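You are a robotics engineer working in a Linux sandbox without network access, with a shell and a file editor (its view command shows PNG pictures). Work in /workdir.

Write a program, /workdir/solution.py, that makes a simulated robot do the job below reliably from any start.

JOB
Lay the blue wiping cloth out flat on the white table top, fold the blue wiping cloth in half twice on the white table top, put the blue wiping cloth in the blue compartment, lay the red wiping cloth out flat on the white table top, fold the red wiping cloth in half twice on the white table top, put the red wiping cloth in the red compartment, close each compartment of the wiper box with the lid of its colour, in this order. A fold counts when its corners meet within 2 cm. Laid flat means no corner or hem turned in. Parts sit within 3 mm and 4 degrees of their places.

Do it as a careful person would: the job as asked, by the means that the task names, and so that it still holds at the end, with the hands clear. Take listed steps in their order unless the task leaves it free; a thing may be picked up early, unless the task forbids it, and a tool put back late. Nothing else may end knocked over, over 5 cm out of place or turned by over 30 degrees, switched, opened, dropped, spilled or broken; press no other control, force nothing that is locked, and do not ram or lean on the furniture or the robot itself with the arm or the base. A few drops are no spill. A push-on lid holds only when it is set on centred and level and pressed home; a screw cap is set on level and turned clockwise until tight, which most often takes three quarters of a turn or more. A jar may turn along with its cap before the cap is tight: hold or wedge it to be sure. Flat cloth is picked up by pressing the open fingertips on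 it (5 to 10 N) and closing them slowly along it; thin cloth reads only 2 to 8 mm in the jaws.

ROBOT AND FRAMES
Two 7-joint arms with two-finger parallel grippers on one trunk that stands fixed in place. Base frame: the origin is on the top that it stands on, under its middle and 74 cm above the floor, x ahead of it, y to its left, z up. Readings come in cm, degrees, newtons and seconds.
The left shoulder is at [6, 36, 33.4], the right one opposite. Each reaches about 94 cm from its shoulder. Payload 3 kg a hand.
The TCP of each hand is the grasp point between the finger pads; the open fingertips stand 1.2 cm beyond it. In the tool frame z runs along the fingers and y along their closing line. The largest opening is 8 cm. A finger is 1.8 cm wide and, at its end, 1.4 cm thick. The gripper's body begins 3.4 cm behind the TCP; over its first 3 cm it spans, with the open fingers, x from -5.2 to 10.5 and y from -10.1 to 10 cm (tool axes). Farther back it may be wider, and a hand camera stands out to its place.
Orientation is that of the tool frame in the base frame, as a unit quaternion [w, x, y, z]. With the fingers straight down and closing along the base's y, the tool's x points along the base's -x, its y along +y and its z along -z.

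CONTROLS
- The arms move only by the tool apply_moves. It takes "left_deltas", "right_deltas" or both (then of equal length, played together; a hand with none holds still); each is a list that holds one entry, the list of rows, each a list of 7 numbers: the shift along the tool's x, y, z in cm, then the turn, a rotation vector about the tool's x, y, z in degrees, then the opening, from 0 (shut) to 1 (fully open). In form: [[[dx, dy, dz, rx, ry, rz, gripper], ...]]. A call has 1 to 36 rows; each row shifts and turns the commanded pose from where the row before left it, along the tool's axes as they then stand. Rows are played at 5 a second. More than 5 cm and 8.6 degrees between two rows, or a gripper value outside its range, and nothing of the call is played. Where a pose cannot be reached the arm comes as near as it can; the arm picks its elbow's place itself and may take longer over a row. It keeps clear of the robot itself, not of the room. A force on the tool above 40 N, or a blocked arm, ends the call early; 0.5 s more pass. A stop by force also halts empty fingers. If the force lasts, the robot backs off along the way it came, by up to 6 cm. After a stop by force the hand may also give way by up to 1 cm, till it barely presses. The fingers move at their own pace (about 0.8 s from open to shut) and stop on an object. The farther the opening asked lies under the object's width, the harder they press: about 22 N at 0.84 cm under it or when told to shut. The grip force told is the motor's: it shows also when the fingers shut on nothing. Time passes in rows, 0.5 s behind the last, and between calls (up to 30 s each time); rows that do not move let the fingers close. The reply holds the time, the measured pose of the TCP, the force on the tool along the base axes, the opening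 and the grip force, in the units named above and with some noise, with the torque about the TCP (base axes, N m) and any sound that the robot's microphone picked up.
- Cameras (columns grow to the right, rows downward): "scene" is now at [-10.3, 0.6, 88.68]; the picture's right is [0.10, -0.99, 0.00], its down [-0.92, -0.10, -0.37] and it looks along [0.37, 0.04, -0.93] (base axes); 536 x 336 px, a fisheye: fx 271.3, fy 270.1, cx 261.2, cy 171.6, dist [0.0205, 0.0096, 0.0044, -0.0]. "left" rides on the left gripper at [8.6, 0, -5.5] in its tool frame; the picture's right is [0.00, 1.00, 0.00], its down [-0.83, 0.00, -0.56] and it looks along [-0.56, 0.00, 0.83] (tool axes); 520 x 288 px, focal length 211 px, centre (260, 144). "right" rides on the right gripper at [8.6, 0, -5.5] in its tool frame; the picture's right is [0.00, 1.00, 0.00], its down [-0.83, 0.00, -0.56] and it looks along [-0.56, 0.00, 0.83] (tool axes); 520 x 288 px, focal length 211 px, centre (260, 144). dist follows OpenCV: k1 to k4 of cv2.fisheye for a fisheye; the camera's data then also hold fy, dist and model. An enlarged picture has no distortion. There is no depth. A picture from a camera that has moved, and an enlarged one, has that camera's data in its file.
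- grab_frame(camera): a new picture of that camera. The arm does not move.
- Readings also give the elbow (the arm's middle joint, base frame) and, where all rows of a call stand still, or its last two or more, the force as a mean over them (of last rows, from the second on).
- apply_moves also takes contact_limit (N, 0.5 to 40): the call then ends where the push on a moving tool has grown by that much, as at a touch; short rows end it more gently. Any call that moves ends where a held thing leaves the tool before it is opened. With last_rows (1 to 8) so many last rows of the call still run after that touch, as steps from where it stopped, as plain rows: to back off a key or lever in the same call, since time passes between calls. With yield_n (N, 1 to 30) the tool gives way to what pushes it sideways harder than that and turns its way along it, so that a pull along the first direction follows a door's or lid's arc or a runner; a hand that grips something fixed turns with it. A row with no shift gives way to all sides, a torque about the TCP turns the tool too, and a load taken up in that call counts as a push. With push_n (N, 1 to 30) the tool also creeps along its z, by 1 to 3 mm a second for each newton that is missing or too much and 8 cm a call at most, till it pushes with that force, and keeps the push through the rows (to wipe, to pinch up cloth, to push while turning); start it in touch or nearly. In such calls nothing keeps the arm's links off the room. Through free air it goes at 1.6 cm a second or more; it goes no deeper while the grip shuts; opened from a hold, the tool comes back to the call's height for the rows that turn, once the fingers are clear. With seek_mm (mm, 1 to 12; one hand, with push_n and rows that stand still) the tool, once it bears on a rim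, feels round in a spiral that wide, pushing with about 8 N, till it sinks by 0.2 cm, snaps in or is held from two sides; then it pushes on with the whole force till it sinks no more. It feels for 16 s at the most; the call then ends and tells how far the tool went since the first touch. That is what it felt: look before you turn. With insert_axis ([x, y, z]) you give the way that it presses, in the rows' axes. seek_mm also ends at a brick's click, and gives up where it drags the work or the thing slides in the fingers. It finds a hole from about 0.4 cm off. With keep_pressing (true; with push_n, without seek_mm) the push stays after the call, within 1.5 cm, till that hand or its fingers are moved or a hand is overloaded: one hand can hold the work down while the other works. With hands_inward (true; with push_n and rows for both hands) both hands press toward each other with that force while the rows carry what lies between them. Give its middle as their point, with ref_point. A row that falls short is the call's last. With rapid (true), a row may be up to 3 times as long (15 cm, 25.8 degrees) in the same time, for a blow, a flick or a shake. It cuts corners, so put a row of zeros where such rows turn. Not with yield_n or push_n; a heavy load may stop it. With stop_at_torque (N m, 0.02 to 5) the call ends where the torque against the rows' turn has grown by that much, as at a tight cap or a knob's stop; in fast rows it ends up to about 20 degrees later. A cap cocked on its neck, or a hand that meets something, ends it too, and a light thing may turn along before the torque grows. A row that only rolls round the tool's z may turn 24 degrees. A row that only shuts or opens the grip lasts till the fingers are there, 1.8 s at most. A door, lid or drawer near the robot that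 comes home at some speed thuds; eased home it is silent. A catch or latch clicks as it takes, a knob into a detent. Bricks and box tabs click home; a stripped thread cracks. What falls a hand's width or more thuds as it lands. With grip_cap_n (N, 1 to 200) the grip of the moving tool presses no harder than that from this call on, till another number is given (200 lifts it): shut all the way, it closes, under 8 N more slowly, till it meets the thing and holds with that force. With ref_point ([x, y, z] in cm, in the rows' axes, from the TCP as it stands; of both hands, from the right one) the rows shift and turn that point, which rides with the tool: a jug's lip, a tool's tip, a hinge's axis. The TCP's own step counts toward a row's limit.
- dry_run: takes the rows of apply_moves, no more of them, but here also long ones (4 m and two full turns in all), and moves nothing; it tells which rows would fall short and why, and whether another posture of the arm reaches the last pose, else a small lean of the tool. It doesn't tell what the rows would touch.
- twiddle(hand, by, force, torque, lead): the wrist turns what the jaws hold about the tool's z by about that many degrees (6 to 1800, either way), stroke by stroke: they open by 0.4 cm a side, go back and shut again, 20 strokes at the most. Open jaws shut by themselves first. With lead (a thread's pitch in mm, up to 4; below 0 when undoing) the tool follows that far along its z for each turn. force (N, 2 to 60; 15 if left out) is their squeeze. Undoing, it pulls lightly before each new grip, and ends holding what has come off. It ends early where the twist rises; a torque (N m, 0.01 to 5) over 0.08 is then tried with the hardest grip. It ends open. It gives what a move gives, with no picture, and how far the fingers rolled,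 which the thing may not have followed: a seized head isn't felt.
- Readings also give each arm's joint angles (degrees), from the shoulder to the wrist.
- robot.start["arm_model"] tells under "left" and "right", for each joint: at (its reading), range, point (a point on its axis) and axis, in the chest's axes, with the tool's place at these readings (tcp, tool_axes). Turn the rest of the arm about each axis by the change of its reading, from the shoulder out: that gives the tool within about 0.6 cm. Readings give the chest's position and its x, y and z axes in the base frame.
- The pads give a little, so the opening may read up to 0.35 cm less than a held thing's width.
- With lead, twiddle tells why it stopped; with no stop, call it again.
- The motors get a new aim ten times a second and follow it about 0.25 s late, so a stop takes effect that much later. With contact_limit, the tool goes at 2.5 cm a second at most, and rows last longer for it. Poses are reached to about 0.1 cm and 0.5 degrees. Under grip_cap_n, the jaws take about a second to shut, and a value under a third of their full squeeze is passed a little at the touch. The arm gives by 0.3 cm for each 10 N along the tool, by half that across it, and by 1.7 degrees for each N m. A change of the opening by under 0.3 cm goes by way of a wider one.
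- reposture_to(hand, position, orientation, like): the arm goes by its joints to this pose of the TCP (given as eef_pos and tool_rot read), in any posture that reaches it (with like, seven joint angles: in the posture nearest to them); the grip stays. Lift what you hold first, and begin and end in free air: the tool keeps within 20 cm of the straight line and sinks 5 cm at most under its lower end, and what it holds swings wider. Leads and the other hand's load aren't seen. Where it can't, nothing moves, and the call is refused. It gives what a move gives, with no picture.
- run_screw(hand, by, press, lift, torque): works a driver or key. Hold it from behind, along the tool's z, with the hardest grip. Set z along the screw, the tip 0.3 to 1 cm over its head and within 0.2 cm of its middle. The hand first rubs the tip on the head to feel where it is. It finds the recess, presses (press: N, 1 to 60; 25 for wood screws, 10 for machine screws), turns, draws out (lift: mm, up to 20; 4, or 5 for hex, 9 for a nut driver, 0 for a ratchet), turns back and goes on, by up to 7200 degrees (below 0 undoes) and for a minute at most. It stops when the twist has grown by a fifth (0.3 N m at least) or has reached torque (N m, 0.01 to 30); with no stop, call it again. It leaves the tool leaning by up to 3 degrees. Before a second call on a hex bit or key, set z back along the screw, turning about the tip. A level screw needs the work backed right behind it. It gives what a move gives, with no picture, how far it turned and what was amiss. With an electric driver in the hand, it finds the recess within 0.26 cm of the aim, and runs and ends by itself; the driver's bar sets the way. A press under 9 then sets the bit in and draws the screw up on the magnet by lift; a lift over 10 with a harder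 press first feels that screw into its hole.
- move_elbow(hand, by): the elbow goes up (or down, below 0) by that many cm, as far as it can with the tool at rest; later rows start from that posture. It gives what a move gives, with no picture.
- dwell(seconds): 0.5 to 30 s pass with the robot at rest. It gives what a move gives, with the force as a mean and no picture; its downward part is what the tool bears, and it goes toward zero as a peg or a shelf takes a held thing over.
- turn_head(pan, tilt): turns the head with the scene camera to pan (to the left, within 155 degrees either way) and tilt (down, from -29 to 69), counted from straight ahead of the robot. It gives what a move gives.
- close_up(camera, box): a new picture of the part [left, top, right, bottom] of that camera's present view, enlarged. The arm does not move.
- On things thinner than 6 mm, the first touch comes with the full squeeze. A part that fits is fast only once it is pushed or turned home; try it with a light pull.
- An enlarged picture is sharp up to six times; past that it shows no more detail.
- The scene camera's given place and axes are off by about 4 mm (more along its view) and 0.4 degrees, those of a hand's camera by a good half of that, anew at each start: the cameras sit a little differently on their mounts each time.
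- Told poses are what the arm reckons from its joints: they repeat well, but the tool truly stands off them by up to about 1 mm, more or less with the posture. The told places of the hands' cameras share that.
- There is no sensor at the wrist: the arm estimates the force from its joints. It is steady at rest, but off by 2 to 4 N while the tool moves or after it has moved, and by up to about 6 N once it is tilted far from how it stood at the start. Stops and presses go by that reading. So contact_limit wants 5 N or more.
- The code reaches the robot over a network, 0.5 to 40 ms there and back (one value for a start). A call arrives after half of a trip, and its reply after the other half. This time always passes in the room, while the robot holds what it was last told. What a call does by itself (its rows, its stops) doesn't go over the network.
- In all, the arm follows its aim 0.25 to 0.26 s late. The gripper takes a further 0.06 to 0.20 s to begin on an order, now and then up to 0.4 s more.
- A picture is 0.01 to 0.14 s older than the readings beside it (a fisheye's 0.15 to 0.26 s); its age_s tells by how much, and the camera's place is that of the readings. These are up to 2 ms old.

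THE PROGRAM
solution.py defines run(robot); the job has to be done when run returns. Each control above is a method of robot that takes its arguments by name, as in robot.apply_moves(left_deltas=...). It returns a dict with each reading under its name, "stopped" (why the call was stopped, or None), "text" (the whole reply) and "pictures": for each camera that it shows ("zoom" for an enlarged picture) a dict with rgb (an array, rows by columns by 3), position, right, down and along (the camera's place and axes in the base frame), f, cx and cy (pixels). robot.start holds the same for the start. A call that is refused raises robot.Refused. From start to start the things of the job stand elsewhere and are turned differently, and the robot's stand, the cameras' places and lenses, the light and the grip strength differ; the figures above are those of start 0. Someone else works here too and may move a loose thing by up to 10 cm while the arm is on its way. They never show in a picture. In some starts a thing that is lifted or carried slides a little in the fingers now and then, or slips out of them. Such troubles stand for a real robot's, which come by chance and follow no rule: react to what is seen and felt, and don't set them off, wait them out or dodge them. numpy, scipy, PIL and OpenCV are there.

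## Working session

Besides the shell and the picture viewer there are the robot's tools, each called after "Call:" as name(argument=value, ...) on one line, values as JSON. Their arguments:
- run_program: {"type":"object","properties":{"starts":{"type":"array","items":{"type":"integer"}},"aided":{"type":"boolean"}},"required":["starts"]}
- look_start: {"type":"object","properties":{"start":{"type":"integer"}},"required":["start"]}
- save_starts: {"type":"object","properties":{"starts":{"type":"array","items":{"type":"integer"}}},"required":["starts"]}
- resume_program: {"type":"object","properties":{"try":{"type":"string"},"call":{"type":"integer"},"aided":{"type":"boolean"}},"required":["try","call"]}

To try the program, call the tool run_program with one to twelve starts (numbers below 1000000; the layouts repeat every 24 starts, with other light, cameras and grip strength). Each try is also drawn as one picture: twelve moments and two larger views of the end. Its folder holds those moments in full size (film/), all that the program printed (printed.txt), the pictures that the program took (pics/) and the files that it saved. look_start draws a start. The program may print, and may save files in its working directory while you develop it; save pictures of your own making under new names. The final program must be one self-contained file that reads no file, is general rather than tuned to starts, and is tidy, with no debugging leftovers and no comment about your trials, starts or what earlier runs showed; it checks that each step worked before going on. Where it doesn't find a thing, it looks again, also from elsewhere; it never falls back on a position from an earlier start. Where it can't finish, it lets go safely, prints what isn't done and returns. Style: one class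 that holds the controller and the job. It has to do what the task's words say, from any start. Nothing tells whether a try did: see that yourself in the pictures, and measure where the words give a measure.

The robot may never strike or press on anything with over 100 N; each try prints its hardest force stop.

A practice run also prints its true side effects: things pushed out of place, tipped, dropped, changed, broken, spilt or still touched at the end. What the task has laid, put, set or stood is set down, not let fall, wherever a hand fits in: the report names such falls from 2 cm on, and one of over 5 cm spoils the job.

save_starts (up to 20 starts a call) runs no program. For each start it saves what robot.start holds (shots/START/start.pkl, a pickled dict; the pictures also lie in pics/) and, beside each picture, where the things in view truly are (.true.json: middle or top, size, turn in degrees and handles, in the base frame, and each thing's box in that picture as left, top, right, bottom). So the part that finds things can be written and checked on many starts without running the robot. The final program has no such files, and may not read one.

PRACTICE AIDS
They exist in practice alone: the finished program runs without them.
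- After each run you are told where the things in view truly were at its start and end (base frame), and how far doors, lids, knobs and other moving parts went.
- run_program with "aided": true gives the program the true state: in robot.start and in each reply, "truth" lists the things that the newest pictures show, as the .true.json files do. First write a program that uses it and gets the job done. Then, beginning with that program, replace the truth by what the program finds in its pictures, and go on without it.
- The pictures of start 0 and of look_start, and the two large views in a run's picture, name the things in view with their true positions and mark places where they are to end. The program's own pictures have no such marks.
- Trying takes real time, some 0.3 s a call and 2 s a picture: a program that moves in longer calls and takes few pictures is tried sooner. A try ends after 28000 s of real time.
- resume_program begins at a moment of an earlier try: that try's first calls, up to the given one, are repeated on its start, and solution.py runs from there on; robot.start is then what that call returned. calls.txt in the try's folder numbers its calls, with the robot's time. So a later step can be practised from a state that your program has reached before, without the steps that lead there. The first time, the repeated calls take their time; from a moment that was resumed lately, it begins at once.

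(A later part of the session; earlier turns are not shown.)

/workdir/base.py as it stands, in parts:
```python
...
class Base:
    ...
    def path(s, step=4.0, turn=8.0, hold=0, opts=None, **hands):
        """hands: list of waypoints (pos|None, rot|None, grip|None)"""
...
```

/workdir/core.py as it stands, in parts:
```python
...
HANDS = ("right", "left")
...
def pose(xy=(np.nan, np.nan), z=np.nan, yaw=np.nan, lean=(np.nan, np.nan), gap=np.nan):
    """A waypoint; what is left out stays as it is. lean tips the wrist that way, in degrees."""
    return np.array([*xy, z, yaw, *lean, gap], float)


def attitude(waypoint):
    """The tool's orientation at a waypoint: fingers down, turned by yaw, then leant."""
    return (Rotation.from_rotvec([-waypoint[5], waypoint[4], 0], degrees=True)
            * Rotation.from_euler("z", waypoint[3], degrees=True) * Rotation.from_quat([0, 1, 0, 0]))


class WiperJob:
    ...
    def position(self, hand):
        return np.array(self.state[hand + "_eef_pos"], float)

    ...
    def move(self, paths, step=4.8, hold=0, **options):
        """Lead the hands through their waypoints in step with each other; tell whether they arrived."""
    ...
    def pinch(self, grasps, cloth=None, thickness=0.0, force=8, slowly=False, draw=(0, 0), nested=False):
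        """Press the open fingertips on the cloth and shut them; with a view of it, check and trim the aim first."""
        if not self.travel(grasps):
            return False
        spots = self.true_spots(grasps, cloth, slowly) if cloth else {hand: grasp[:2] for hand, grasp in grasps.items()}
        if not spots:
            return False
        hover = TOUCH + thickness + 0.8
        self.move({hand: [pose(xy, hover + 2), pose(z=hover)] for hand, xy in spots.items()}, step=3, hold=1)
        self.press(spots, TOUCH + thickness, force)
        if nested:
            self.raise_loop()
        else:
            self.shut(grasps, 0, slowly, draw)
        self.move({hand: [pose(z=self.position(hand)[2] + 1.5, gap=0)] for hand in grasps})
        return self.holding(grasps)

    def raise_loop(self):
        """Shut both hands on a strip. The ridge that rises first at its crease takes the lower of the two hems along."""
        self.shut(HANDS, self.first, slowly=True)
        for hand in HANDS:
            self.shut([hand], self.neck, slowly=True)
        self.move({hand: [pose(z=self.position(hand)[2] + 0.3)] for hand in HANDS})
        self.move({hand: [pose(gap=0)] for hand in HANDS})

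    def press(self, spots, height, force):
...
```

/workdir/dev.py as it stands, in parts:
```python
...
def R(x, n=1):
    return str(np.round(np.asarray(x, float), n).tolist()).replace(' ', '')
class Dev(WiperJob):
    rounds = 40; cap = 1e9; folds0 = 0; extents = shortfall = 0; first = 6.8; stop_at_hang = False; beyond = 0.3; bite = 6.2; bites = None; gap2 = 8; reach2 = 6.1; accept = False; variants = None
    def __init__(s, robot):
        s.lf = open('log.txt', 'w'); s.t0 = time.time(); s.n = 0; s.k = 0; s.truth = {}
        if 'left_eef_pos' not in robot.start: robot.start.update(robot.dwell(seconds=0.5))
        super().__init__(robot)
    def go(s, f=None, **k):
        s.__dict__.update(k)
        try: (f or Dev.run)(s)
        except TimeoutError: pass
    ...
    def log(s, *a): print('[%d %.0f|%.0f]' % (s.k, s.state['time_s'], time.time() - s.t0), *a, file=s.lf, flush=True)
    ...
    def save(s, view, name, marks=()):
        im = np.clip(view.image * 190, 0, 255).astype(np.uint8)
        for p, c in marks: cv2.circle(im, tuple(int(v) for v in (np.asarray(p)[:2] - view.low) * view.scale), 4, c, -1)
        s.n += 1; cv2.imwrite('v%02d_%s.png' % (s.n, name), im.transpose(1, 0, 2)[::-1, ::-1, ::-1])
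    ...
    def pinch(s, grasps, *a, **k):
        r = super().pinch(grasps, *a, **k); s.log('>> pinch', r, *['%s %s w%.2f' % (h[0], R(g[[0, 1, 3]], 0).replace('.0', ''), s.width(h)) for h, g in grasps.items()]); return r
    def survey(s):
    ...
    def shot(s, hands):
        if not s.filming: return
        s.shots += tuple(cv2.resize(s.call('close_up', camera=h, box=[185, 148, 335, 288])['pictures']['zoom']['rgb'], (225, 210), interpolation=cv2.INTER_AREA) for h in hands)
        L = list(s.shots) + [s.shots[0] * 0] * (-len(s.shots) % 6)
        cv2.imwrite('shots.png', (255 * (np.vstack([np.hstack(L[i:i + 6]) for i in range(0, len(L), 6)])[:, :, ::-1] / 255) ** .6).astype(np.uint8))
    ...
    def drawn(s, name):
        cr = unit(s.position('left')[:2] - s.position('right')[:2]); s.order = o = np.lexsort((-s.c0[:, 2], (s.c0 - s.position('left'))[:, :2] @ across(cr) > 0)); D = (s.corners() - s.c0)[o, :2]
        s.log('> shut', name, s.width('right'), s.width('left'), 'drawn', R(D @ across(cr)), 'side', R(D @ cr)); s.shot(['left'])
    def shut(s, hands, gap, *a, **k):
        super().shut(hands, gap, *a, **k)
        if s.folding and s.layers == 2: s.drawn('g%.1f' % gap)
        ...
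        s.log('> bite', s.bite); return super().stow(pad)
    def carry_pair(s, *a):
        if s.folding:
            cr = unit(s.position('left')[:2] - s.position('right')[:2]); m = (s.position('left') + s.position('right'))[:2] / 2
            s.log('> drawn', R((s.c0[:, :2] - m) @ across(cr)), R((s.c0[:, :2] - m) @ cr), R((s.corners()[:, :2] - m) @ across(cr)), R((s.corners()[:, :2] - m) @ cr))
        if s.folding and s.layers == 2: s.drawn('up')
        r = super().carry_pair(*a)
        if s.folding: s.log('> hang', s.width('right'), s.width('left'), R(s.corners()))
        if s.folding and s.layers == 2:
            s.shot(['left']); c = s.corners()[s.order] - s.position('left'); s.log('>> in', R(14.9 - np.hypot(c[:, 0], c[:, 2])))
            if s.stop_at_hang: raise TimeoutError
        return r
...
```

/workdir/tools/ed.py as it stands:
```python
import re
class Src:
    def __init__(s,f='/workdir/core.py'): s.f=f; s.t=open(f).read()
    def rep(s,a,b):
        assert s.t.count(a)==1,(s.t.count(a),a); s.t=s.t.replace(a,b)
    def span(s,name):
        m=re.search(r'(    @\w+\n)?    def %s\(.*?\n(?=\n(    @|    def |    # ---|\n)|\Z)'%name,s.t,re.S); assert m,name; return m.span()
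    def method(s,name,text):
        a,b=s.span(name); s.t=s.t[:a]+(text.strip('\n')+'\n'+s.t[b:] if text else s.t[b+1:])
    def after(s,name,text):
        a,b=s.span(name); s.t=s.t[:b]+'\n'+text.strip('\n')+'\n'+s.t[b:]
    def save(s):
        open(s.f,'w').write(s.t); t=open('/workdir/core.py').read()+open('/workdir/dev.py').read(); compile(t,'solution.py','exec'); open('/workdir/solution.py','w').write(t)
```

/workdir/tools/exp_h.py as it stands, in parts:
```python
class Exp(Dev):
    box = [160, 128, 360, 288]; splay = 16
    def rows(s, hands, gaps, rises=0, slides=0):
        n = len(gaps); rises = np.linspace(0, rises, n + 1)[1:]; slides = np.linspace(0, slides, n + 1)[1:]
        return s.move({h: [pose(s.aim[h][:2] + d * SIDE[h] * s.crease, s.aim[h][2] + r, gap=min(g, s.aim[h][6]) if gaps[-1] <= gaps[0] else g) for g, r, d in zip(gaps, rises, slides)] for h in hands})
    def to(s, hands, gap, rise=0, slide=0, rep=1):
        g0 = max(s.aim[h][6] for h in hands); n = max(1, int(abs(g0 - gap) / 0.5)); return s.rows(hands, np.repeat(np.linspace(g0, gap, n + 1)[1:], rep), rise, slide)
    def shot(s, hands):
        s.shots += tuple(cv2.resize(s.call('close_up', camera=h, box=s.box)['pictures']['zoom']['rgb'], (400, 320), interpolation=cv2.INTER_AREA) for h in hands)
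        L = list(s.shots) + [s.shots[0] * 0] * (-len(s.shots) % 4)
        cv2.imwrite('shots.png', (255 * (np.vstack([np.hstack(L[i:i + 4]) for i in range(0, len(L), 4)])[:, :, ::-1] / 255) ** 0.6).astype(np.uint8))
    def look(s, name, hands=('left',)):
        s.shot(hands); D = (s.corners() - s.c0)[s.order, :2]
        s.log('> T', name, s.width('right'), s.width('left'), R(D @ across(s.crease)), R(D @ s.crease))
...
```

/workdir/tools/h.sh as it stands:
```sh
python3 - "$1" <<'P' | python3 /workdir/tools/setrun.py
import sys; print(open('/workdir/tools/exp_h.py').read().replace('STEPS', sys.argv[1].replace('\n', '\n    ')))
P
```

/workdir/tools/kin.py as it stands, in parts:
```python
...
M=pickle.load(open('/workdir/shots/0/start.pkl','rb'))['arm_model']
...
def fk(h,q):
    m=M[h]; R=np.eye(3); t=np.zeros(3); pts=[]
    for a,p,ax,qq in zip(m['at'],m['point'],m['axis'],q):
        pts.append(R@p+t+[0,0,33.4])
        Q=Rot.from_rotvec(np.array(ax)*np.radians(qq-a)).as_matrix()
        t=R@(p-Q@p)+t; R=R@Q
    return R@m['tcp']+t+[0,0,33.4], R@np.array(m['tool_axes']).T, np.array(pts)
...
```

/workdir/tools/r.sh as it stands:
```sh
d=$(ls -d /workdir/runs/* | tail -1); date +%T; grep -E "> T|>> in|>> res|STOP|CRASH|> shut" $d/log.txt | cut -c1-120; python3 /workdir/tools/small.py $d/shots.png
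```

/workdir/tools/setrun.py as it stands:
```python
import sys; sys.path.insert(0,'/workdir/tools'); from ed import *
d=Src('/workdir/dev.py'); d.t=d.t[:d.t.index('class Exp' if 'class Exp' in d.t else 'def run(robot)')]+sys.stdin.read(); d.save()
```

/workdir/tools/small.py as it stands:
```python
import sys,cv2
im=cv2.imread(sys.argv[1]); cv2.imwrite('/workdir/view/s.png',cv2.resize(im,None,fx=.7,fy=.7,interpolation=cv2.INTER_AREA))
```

View /workdir/view/s.png

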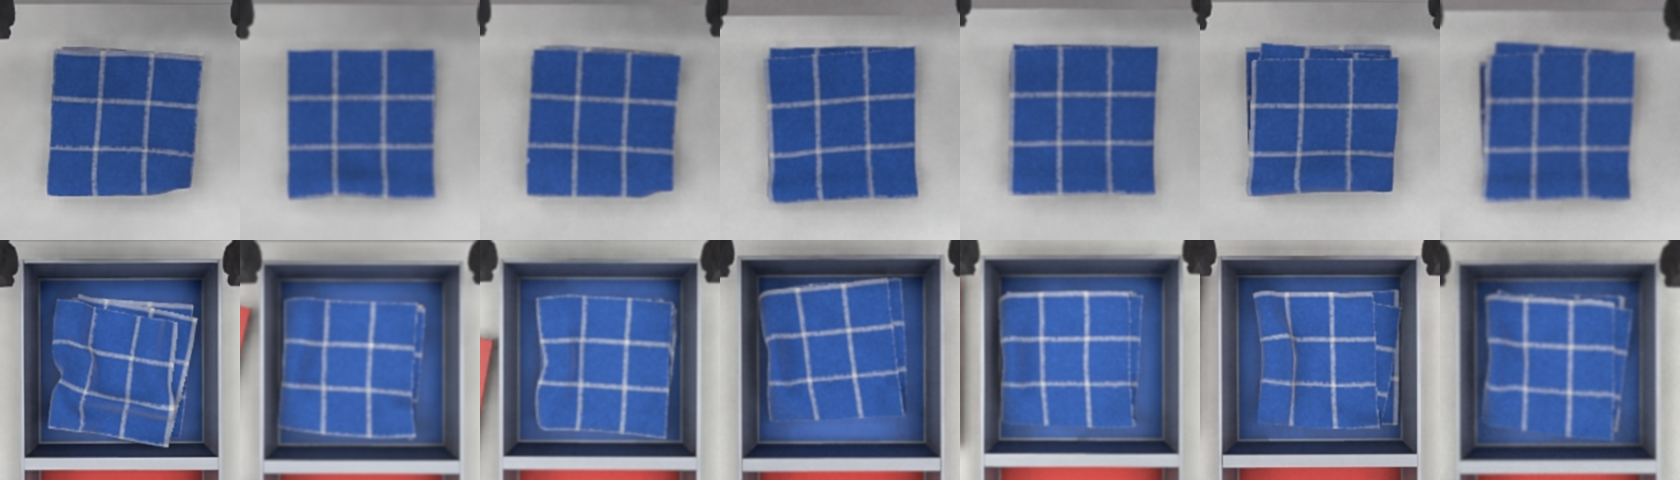

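```bash
cd /workdir && python3 - <<'E'
import sys; sys.path.insert(0,'tools')
from ed import Src
s=Src()
s.method('raise_loop','''    def raise_loop(self):
        """Shut both hands on a strip. The ridge that rises first at its crease takes the lower of the two hems along."""
        for hand in HANDS:
            self.shut([hand], self.neck, slowly=True)
            height = self.position(hand)[2]
            self.move({hand: [pose(z=height + 0.3)]})
            self.move({hand: [pose(gap=0), pose(z=height + self.lead)]}, step=1)
''')
s.rep('''        else:
            self.shut(grasps, 0, slowly, draw)
        self.move({hand: [pose(z=self.position(hand)[2] + 1.5, gap=0)] for hand in grasps})
''','''        else:
            self.shut(grasps, 0, slowly, draw)
            self.move({hand: [pose(z=self.position(hand)[2] + 1.5, gap=0)] for hand in grasps})
''')
s.save()
d=Src('dev.py')
d.rep("first = 6.8;","neck = 1.8; lead = 3; stowing = False;")
d.method('shut','''    def shut(s, hands, gap, slowly, draw=(0, 0)):
        f2 = s.folding and s.layers == 2 and list(hands) == ['left']
        if f2:
            s.drawn('R')
            if s.filming: super().shut(hands, 6, slowly); s.drawn('6'); super().shut(hands, 4, slowly); s.drawn('4')
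        if s.stowing and s.filming:
            s.shot(['left']); draw = np.array(draw) / 3
            for g in (3.2, 1.6): super().shut(hands, g, slowly, draw); s.shot(['left'])
        super().shut(hands, gap, slowly, draw)
        if s.stowing: s.shot(['left'])
        if f2: s.drawn('g%.1f' % gap)
''') if 0 else None
a=d.t.index("    def shut(s"); b=d.t.index("    def carry_pair")
d.t=d.t[:a]+'''    def shut(s, hands, gap, slowly, draw=(0, 0)):
        f2 = s.folding and s.layers == 2 and list(hands) == ['left']
        if f2:
            s.drawn('R')
            if s.filming: super().shut(hands, 6, slowly); s.drawn('6'); super().shut(hands, 4, slowly); s.drawn('4')
        if s.stowing and s.filming:
            s.shot(['left']); draw = np.array(draw) / 3
            for g in (3.2, 1.6): super().shut(hands, g, slowly, draw); s.shot(['left'])
        super().shut(hands, gap, slowly, draw)
        if s.stowing: s.shot(['left'])
        if f2: s.drawn('g%.1f' % gap)
    def stow(s, pad):
        s.log('> bite', s.bite); s.stowing = True
        try: return super().stow(pad)
        finally: s.stowing = False
'''+d.t[b:]
d.rep("for h, g in grasps.items()]); return r","for h, g in grasps.items()]); s.stowing and s.shot(['left']); return r")
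d.save()
E
echo "def run(robot): Dev(robot).go(lambda s:(s.park(), s.survey(), s.put_away('blue',None)), folds0=1, rounds=2, accept=True, filming=True)" | python3 tools/setrun.py
```

```text
(no output)
```

Call:
resume_program(try="040_start3", call=97, aided=true)

```text
start 3: the program ran to its end; ended at 285 s after 56 calls; force stops 0; side effects: none; picture: runs/083_start3/film.png
truly, at the start (base frame, cm): blue wiping cloth middle [48.5, -15.3, 1.8], its own corners [[47.1, -16.9, 0.1], [41.3, -9.3, 3.0], [44.9, -18.1, 5.2], [58.4, -21.1, 0.1]], 25% lying open; white table top top [19.5, 11.0, 0.0], turned 90.0 degrees; blue compartment top [48.3, 39.0, 0.4], turned 90.0 degrees; red wiping cloth middle [22.5, -16.7, 1.5], its own corners [[23.2, -27.4, 0.1], [26.2, -18.1, 0.1], [31.3, -6.5, 0.1], [14.7, -11.4, 0.1]], 32% lying open; red compartment top [28.7, 39.0, 0.4], turned 90.0 degrees; blue lid middle [14.7, 65.6, 1.8], turned 129.0 degrees; red lid middle [48.7, 61.6, 1.8], turned 94.0 degrees
truly, at the end (base frame, cm): blue wiping cloth middle [48.2, 38.9, 0.8], its own corners [[53.9, 30.7, 1.1], [54.6, 32.4, 1.7], [55.1, 31.4, 0.5], [54.9, 31.5, 0.7]], 26% lying open; white table top top [19.5, 11.0, 0.0], turned 90.0 degrees; blue compartment top [48.3, 39.0, 0.4], turned 90.0 degrees; red wiping cloth middle [47.6, -47.1, 2.2], its own corners [[45.8, -52.2, 0.1], [52.6, -44.9, 0.1], [56.3, -51.2, 0.5], [48.3, -45.9, 0.2]], 19% lying open; red compartment top [28.7, 39.0, 0.4], turned 90.0 degrees; blue lid middle [14.7, 65.6, 1.8], turned 129.0 degrees; red lid middle [48.7, 61.6, 1.8], turned 94.0 degrees; wiper box middle [38.5, 39.0, 2.5], turned 90.0 degrees
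```

```bash
cd /workdir && bash tools/r.sh; grep -E ">> (pad|pinch)" runs/083*/log.txt | cut -c1-200; cp runs/083*/shots.png view/s.png
```

```text
02:29:10
[13 221|47] > shut R 0.39 7.95 drawn [0.4,0.5,-0.7,-0.6] side [-2.5,-2.4,-2.4,-2.3]
[15 223|55] > shut 6 0.39 6.03 drawn [1.1,1.3,-1.5,-1.4] side [-2.1,-2.0,-1.8,-1.7]
[17 226|69] > shut 4 0.39 3.84 drawn [1.9,2.0,-2.4,-2.3] side [-1.4,-1.3,-1.1,-1.0]
[19 228|78] > shut g1.8 0.39 1.8 drawn [3.0,3.0,-3.5,-3.4] side [-0.3,-0.3,0.1,0.1]
[22 231|89] > shut up 0.39 0.45 drawn [3.7,3.1,-4.5,-4.2] side [0.0,-0.4,1.0,0.8]
[25 234|109] >> in [2.5,0.7,2.0,2.2]
[46 267|180] >> STOP stopped in row 4 (left hand): the held thing left the tool; the commanded pose is now the 
[56 285|243] >> inbox True [8.9,8.7] open 0.26 top 3.1 pair 1.4 all 1.9 [[53.9,30.7,1.1],[54.6,32.4,1.7],[55.1,31.4,0.5]
[22 231|89] >> pinch True r [36,-8,41] w0.39 l [45,0,-139] w0.45
[34 253|152] >> pad True [7.2,7.6,8.0,7.3] open 0.27 top 1.7 pair 1.5 all 3.0 [[58.2,2.4,0.5],[56.9,3.1,0.8],[55.8,4.1,0.1],[56.1,3.8,0.2]]
[50 270|190] >> pinch True l [43,-4,90] w0.30
```

View /workdir/view/s.png

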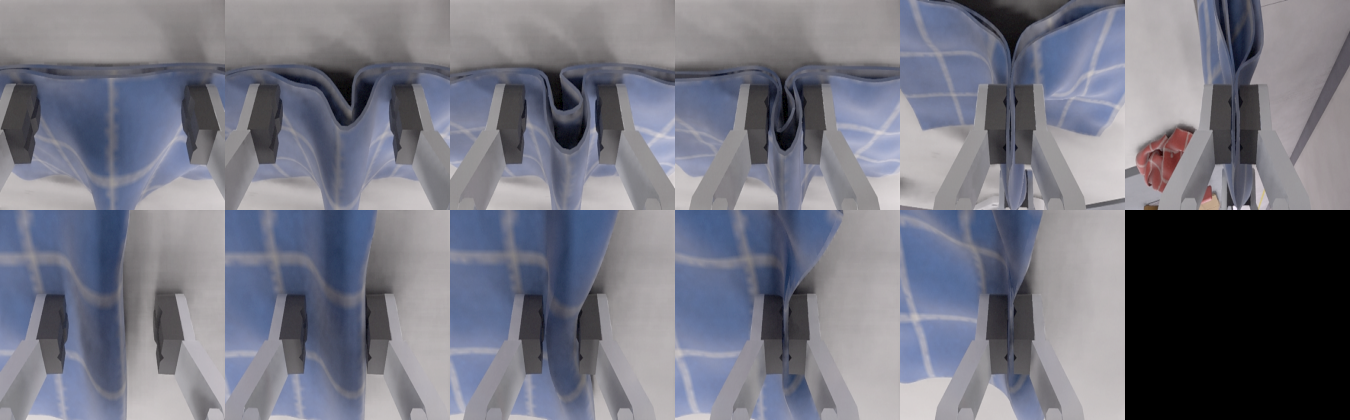

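```bash
cd /workdir && sed -i 's/np.vstack(\[np.hstack(L\[i:i + 4\]) for i in range(0, len(L), 4)\])\[:, :, ::-1\]/np.vstack([np.hstack(L[i:i + 4])[::-1] for i in range(0, len(L), 4)])[:, :, ::-1]/; s/box = \[160, 128, 360, 288\]/box = [185, 168, 335, 288]/' tools/exp_h.py && bash tools/h.sh "begin((8,3.7)); s.to(Rh,1.8); up(.3,None); shut(Rh); up(2,None); s.to(Lh,1.2); s.look('1.2'); up(None,.1); soft(3); s.look('soft'); up(None,2); s.look('lift'); opn(4.6); s.look('open'); up(None,.6); prs(); s.look('prs'); s.to(Lh,3.2); s.look('3.2'); s.to(Lh,1.8); s.look('1.8'); up(None,.3); soft(200); up(2,2); s.look('up'); s.shot=lambda h:0; hang()"
```

```text
(no output)
```

Call:
resume_program(try="040_start3", call=97, aided=true)

```text
start 3: the program ran to its end; ended at 247 s after 32 calls; force stops 0; side effects: wiper blue is still touched; picture: runs/084_start3/film.png
truly, at the start (base frame, cm): blue wiping cloth middle [48.5, -15.3, 1.8], its own corners [[47.1, -16.9, 0.1], [41.3, -9.3, 3.0], [44.9, -18.1, 5.2], [58.4, -21.1, 0.1]], 25% lying open; white table top top [19.5, 11.0, 0.0], turned 90.0 degrees; blue compartment top [48.3, 39.0, 0.4], turned 90.0 degrees; red wiping cloth middle [22.5, -16.7, 1.5], its own corners [[23.2, -27.4, 0.1], [26.2, -18.1, 0.1], [31.3, -6.5, 0.1], [14.7, -11.4, 0.1]], 32% lying open; red compartment top [28.7, 39.0, 0.4], turned 90.0 degrees; blue lid middle [14.7, 65.6, 1.8], turned 129.0 degrees; red lid middle [48.7, 61.6, 1.8], turned 94.0 degrees
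truly, at the end (base frame, cm): blue wiping cloth middle [41.5, -2.5, 12.3], its own corners [[47.0, 0.6, 4.5], [48.8, 0.2, 6.7], [46.5, 3.4, 6.0], [46.9, 1.7, 6.1]], 8% lying open; white table top top [19.5, 11.0, 0.0], turned 90.0 degrees; blue compartment top [48.3, 39.0, 0.4], turned 90.0 degrees; red wiping cloth middle [47.6, -47.1, 2.2], its own corners [[45.8, -52.2, 0.1], [52.6, -44.9, 0.1], [56.3, -51.2, 0.5], [48.3, -45.9, 0.2]], 19% lying open; red compartment top [28.7, 39.0, 0.4], turned 90.0 degrees; blue lid middle [14.7, 65.6, 1.8], turned 129.0 degrees; red lid middle [48.7, 61.6, 1.8], turned 94.0 degrees; wiper box middle [38.5, 39.0, 2.5], turned 90.0 degrees
```

```bash
cd /workdir && bash tools/r.sh
```

```text
02:32:39
[12 227|59] > T 1.2 0.36 0.99 [1.3,1.4,-1.8,-1.7] [-1.9,-1.9,-0.9,-0.8]
[15 230|69] > T soft 0.36 0.3 [1.6,1.6,-1.6,-1.3] [-1.7,-1.7,-1.1,-1.1]
[17 232|74] > T lift 0.36 0.3 [1.7,1.7,-1.6,-1.4] [-1.7,-1.7,-1.0,-1.1]
[19 233|79] > T open 0.36 4.65 [1.7,1.7,-1.6,-1.4] [-1.7,-1.7,-1.0,-1.2]
[23 236|88] > T prs 0.36 4.65 [1.7,1.7,-1.6,-1.4] [-1.6,-1.7,-1.0,-1.1]
[25 238|95] > T 3.2 0.36 3.0 [2.3,2.2,-2.4,-2.2] [-1.0,-1.1,-0.3,-0.4]
[27 240|103] > T 1.8 0.36 1.77 [2.9,2.8,-3.1,-2.8] [-0.5,-0.5,0.2,0.2]
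[31 244|116] > T up 0.36 0.42 [3.2,2.7,-3.3,-3.1] [-0.1,-0.5,0.6,0.5]
[32 247|126] >> in 0.36 0.42 [2.5,0.6,2.1,2.3] y [1.8,0.7,2.2,1.4]
```

View /workdir/view/s.png

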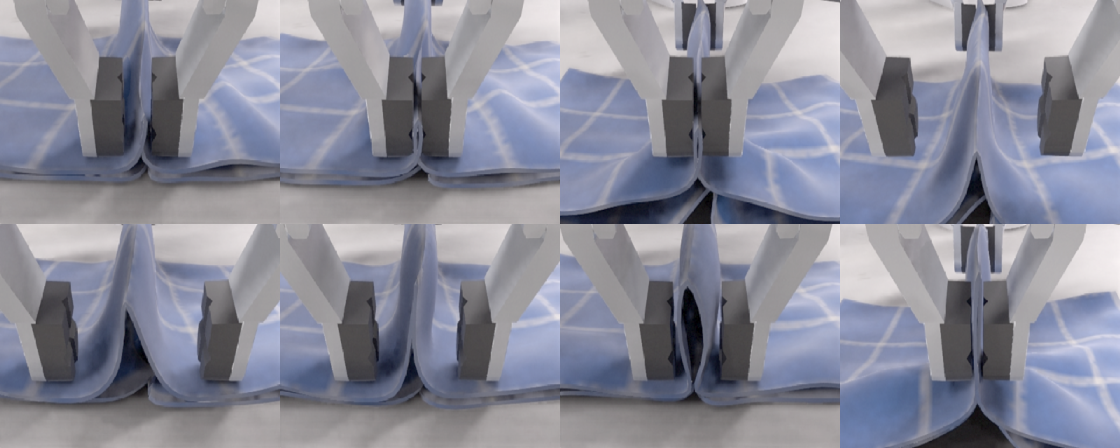

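```bash
cd /workdir && cat > /tmp/k.py <<'E'
import sys; sys.path.insert(0,'/workdir/tools'); sys.path.insert(0,'/workdir')
from kin import *
from core import attitude,pose
np.set_printoptions(precision=0,suppress=True,linewidth=200)
print(M['left']['range'])
def ik2(h,p,R):
    m=M[h]; lo,hi=np.array(m['range']).T; best=None
    for q3 in (0,):
        q0=np.clip([30,45,q3,60,0,60,115],lo+1,hi-1)
        for q7 in (115,-60):
            q0[6]=np.clip(q7,lo[6]+1,hi[6]-1)
            def f(q):
                a,B,_=fk(h,q); return np.r_[a-p,Rot.from_matrix(B@R.as_matrix().T).as_rotvec(degrees=True),0.003*q[2]]
            r=least_squares(f,q0,bounds=(lo,hi)); e=np.abs(r.fun[:6]).max()
            if best is None or e<best[0]: best=(e,r.x)
    return best
for y in (-14,-10,-6,-2,2):
    for a in (25,35,45,55):
        w=pose((64,y),0,90,(a,-16)); e,q=ik2('right',w[:3],attitude(w)); print(y,a,'%.1f'%e,q,end=' | ')
    print()
for x in (36,40,44):
    for a in (-25,-15):
        w=pose((x,-6),2.6,90,(a,-16)); e,q=ik2('right',w[:3],attitude(w)); print(x,a,'%.1f'%e,q,end=' | ')
    print()
E
python3 /tmp/k.py; grep -h "> survey" runs/082*/log.txt | awk '{print $6}' | sort | uniq -c; grep -nE "fold1|>> see" runs/040_start3/log.txt | cut -c1-150 | head; grep -E "fold1" runs/082_start30{01,03,11}/log.txt
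```

```text
[[-164.0, 164.0], [-99.0, 99.0], [-164.0, 164.0], [6.0, 174.0], [-164.0, 164.0], [-33.0, 179.0], [-209.0, 119.0]]
-14 25 0.0 [ 15.  52.   0.  88.  24.  63. -91.] | -14 35 0.0 [ 14.  59.   0.  76.  23.  78. -88.] | -14 45 0.0 [ 13.  69.   0.  59.  23.  95. -84.] | -14 55 0.6 [  5.  90.  25.  27.   3. 115. -73.] | 
-10 25 0.0 [ 18.  54.   0.  85.  26.  63. -88.] | -10 35 0.0 [ 17.  61.   0.  72.  25.  79. -85.] | -10 45 0.0 [ 16.  72.   0.  53.  25.  96. -81.] | -10 55 1.3 [  7.  90.  29.  27.   2. 114. -69.] | 
-6 25 0.0 [ 22.  56.   0.  81.  27.  64. -85.] | -6 35 0.0 [ 20.  64.   0.  67.  26.  80. -82.] | -6 45 0.0 [ 18.  77.   0.  44.  27.  99. -77.] | -6 55 2.1 [  9.  90.  31.  27.   1. 112. -67.] | 
-2 25 0.0 [ 24.  59.   0.  75.  27.  65. -82.] | -2 35 0.0 [ 23.  68.   0.  60.  28.  82. -79.] | -2 45 0.3 [ 14.  88.  24.  27.   6. 103. -67.] | -2 55 3.0 [ 11.  91.  34.  27.   1. 110. -64.] | 
2 25 0.0 [ 27.  63.   0.  69.  28.  67. -78.] | 2 35 0.0 [ 25.  73.   0.  50.  29.  84. -75.] | 2 45 1.4 [ 16.  89.  31.  27.   2. 101. -64.] | 2 55 4.1 [ 13.  91.  36.  27.   1. 108. -61.] | 
36 -25 1.2 [ 73.  31. -23. 158.   0. -33. -34.] | 36 -15 0.0 [ 44.  28.  -0. 158.  -2. -27. -44.] | 
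40 -25 0.6 [ 60.  32. -15. 154.   0. -33. -41.] | 40 -15 0.0 [ 39.  29.  -0. 153.  -8. -24. -44.] | 
44 -25 0.0 [ 41.  34.  -0. 149.   8. -33. -57.] | 44 -15 0.0 [ 34.  30.  -0. 147. -15. -20. -42.] | 
     12 61.75
      9 62.0
     43 62.5
     38 62.75
     13 63.0
     14 63.5
     16 64.25
13:[14 22|36] >> see v01 area 201 [] open 0.25 top 5.6 pair 12.1 all 21.0 [[47.1,-16.9,0.1],[41.3,-9.3,3.0],[44.9,-18.1,5.2],[58.4,-21.1,0.1]]
26:[25 44|130] >> see v02 area 285 [1, 1] open 0.38 top 4.9 pair 13.3 all 31.4 [[44.8,-12.4,0.1],[52.9,-2.7,0.1],[38.5,-22.4,1.0],[46.1,-33.3,0.9]]
45:[39 72|280] >> see v03 area 454 [6, 1, 1, 1] open 0.55 top 3.9 pair 26.0 all 34.1 [[37.8,-1.9,1.3],[61.6,13.4,0.1],[49.7,-9.7,1.9],[55.7,-20.2,0.1]
56:[49 90|343] >> see v04 area 454 [6, 1, 1, 1] open 0.55 top 3.9 pair 26.0 all 34.1 [[37.8,-1.9,1.3],[61.6,13.4,0.1],[49.7,-9.7,1.9],[55.7,-20.2,0.1]
85:[65 129|453] >> see v05 area 621 [18] open 0.77 top 2.0 pair 19.3 all 34.8 [[27.6,-20.1,0.4],[34.7,-2.2,0.2],[57.6,-2.5,0.2],[56.7,-20.8,0.5]]
114:[81 172|559] >> see v06 area 820 [36] (6, 6) lack 0.9 exc 0.1 open 0.99 top 1.5 pair 29.6 all 41.5 [[27.8,-13.8,0.3],[57.0,-14.0,0.4],[57.0,15.7,0
116:[81 172|559] >> fold1 
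145:[97 204|643] >> see v07 area 409 [18] (6, 3) lack 1.0 exc 0.6 open 0.51 top 0.8 pair 0.4 all 29.8 [[55.9,-9.6,0.5],[55.9,-9.4,0.7],[36.1,12.7,0.5]
177:[113 235|747] >> see v08 area 204 [9] (3, 3) lack 0.9 exc 0.8 open 0.27 top 1.6 pair 1.7 all 2.1 [[57.8,2.1,0.5],[57.2,2.4,0.8],[56.5,2.0,0.1],[57
215:[149 312|999] >> see v10 area 169 [] open 0.22 top 6.4 pair 7.3 all 12.8 [[40.5,-7.1,0.1],[46.5,-11.3,0.1],[41.9,-3.8,0.1],[35.8,-4.3,0.1]]
runs/082_start3001/log.txt:[69 145|363] >> fold1
runs/082_start3001/log.txt:[184 354|1038] >> fold1
runs/082_start3003/log.txt:[70 131|323] >> fold1
runs/082_start3011/log.txt:[69 135|344] >> fold1
```

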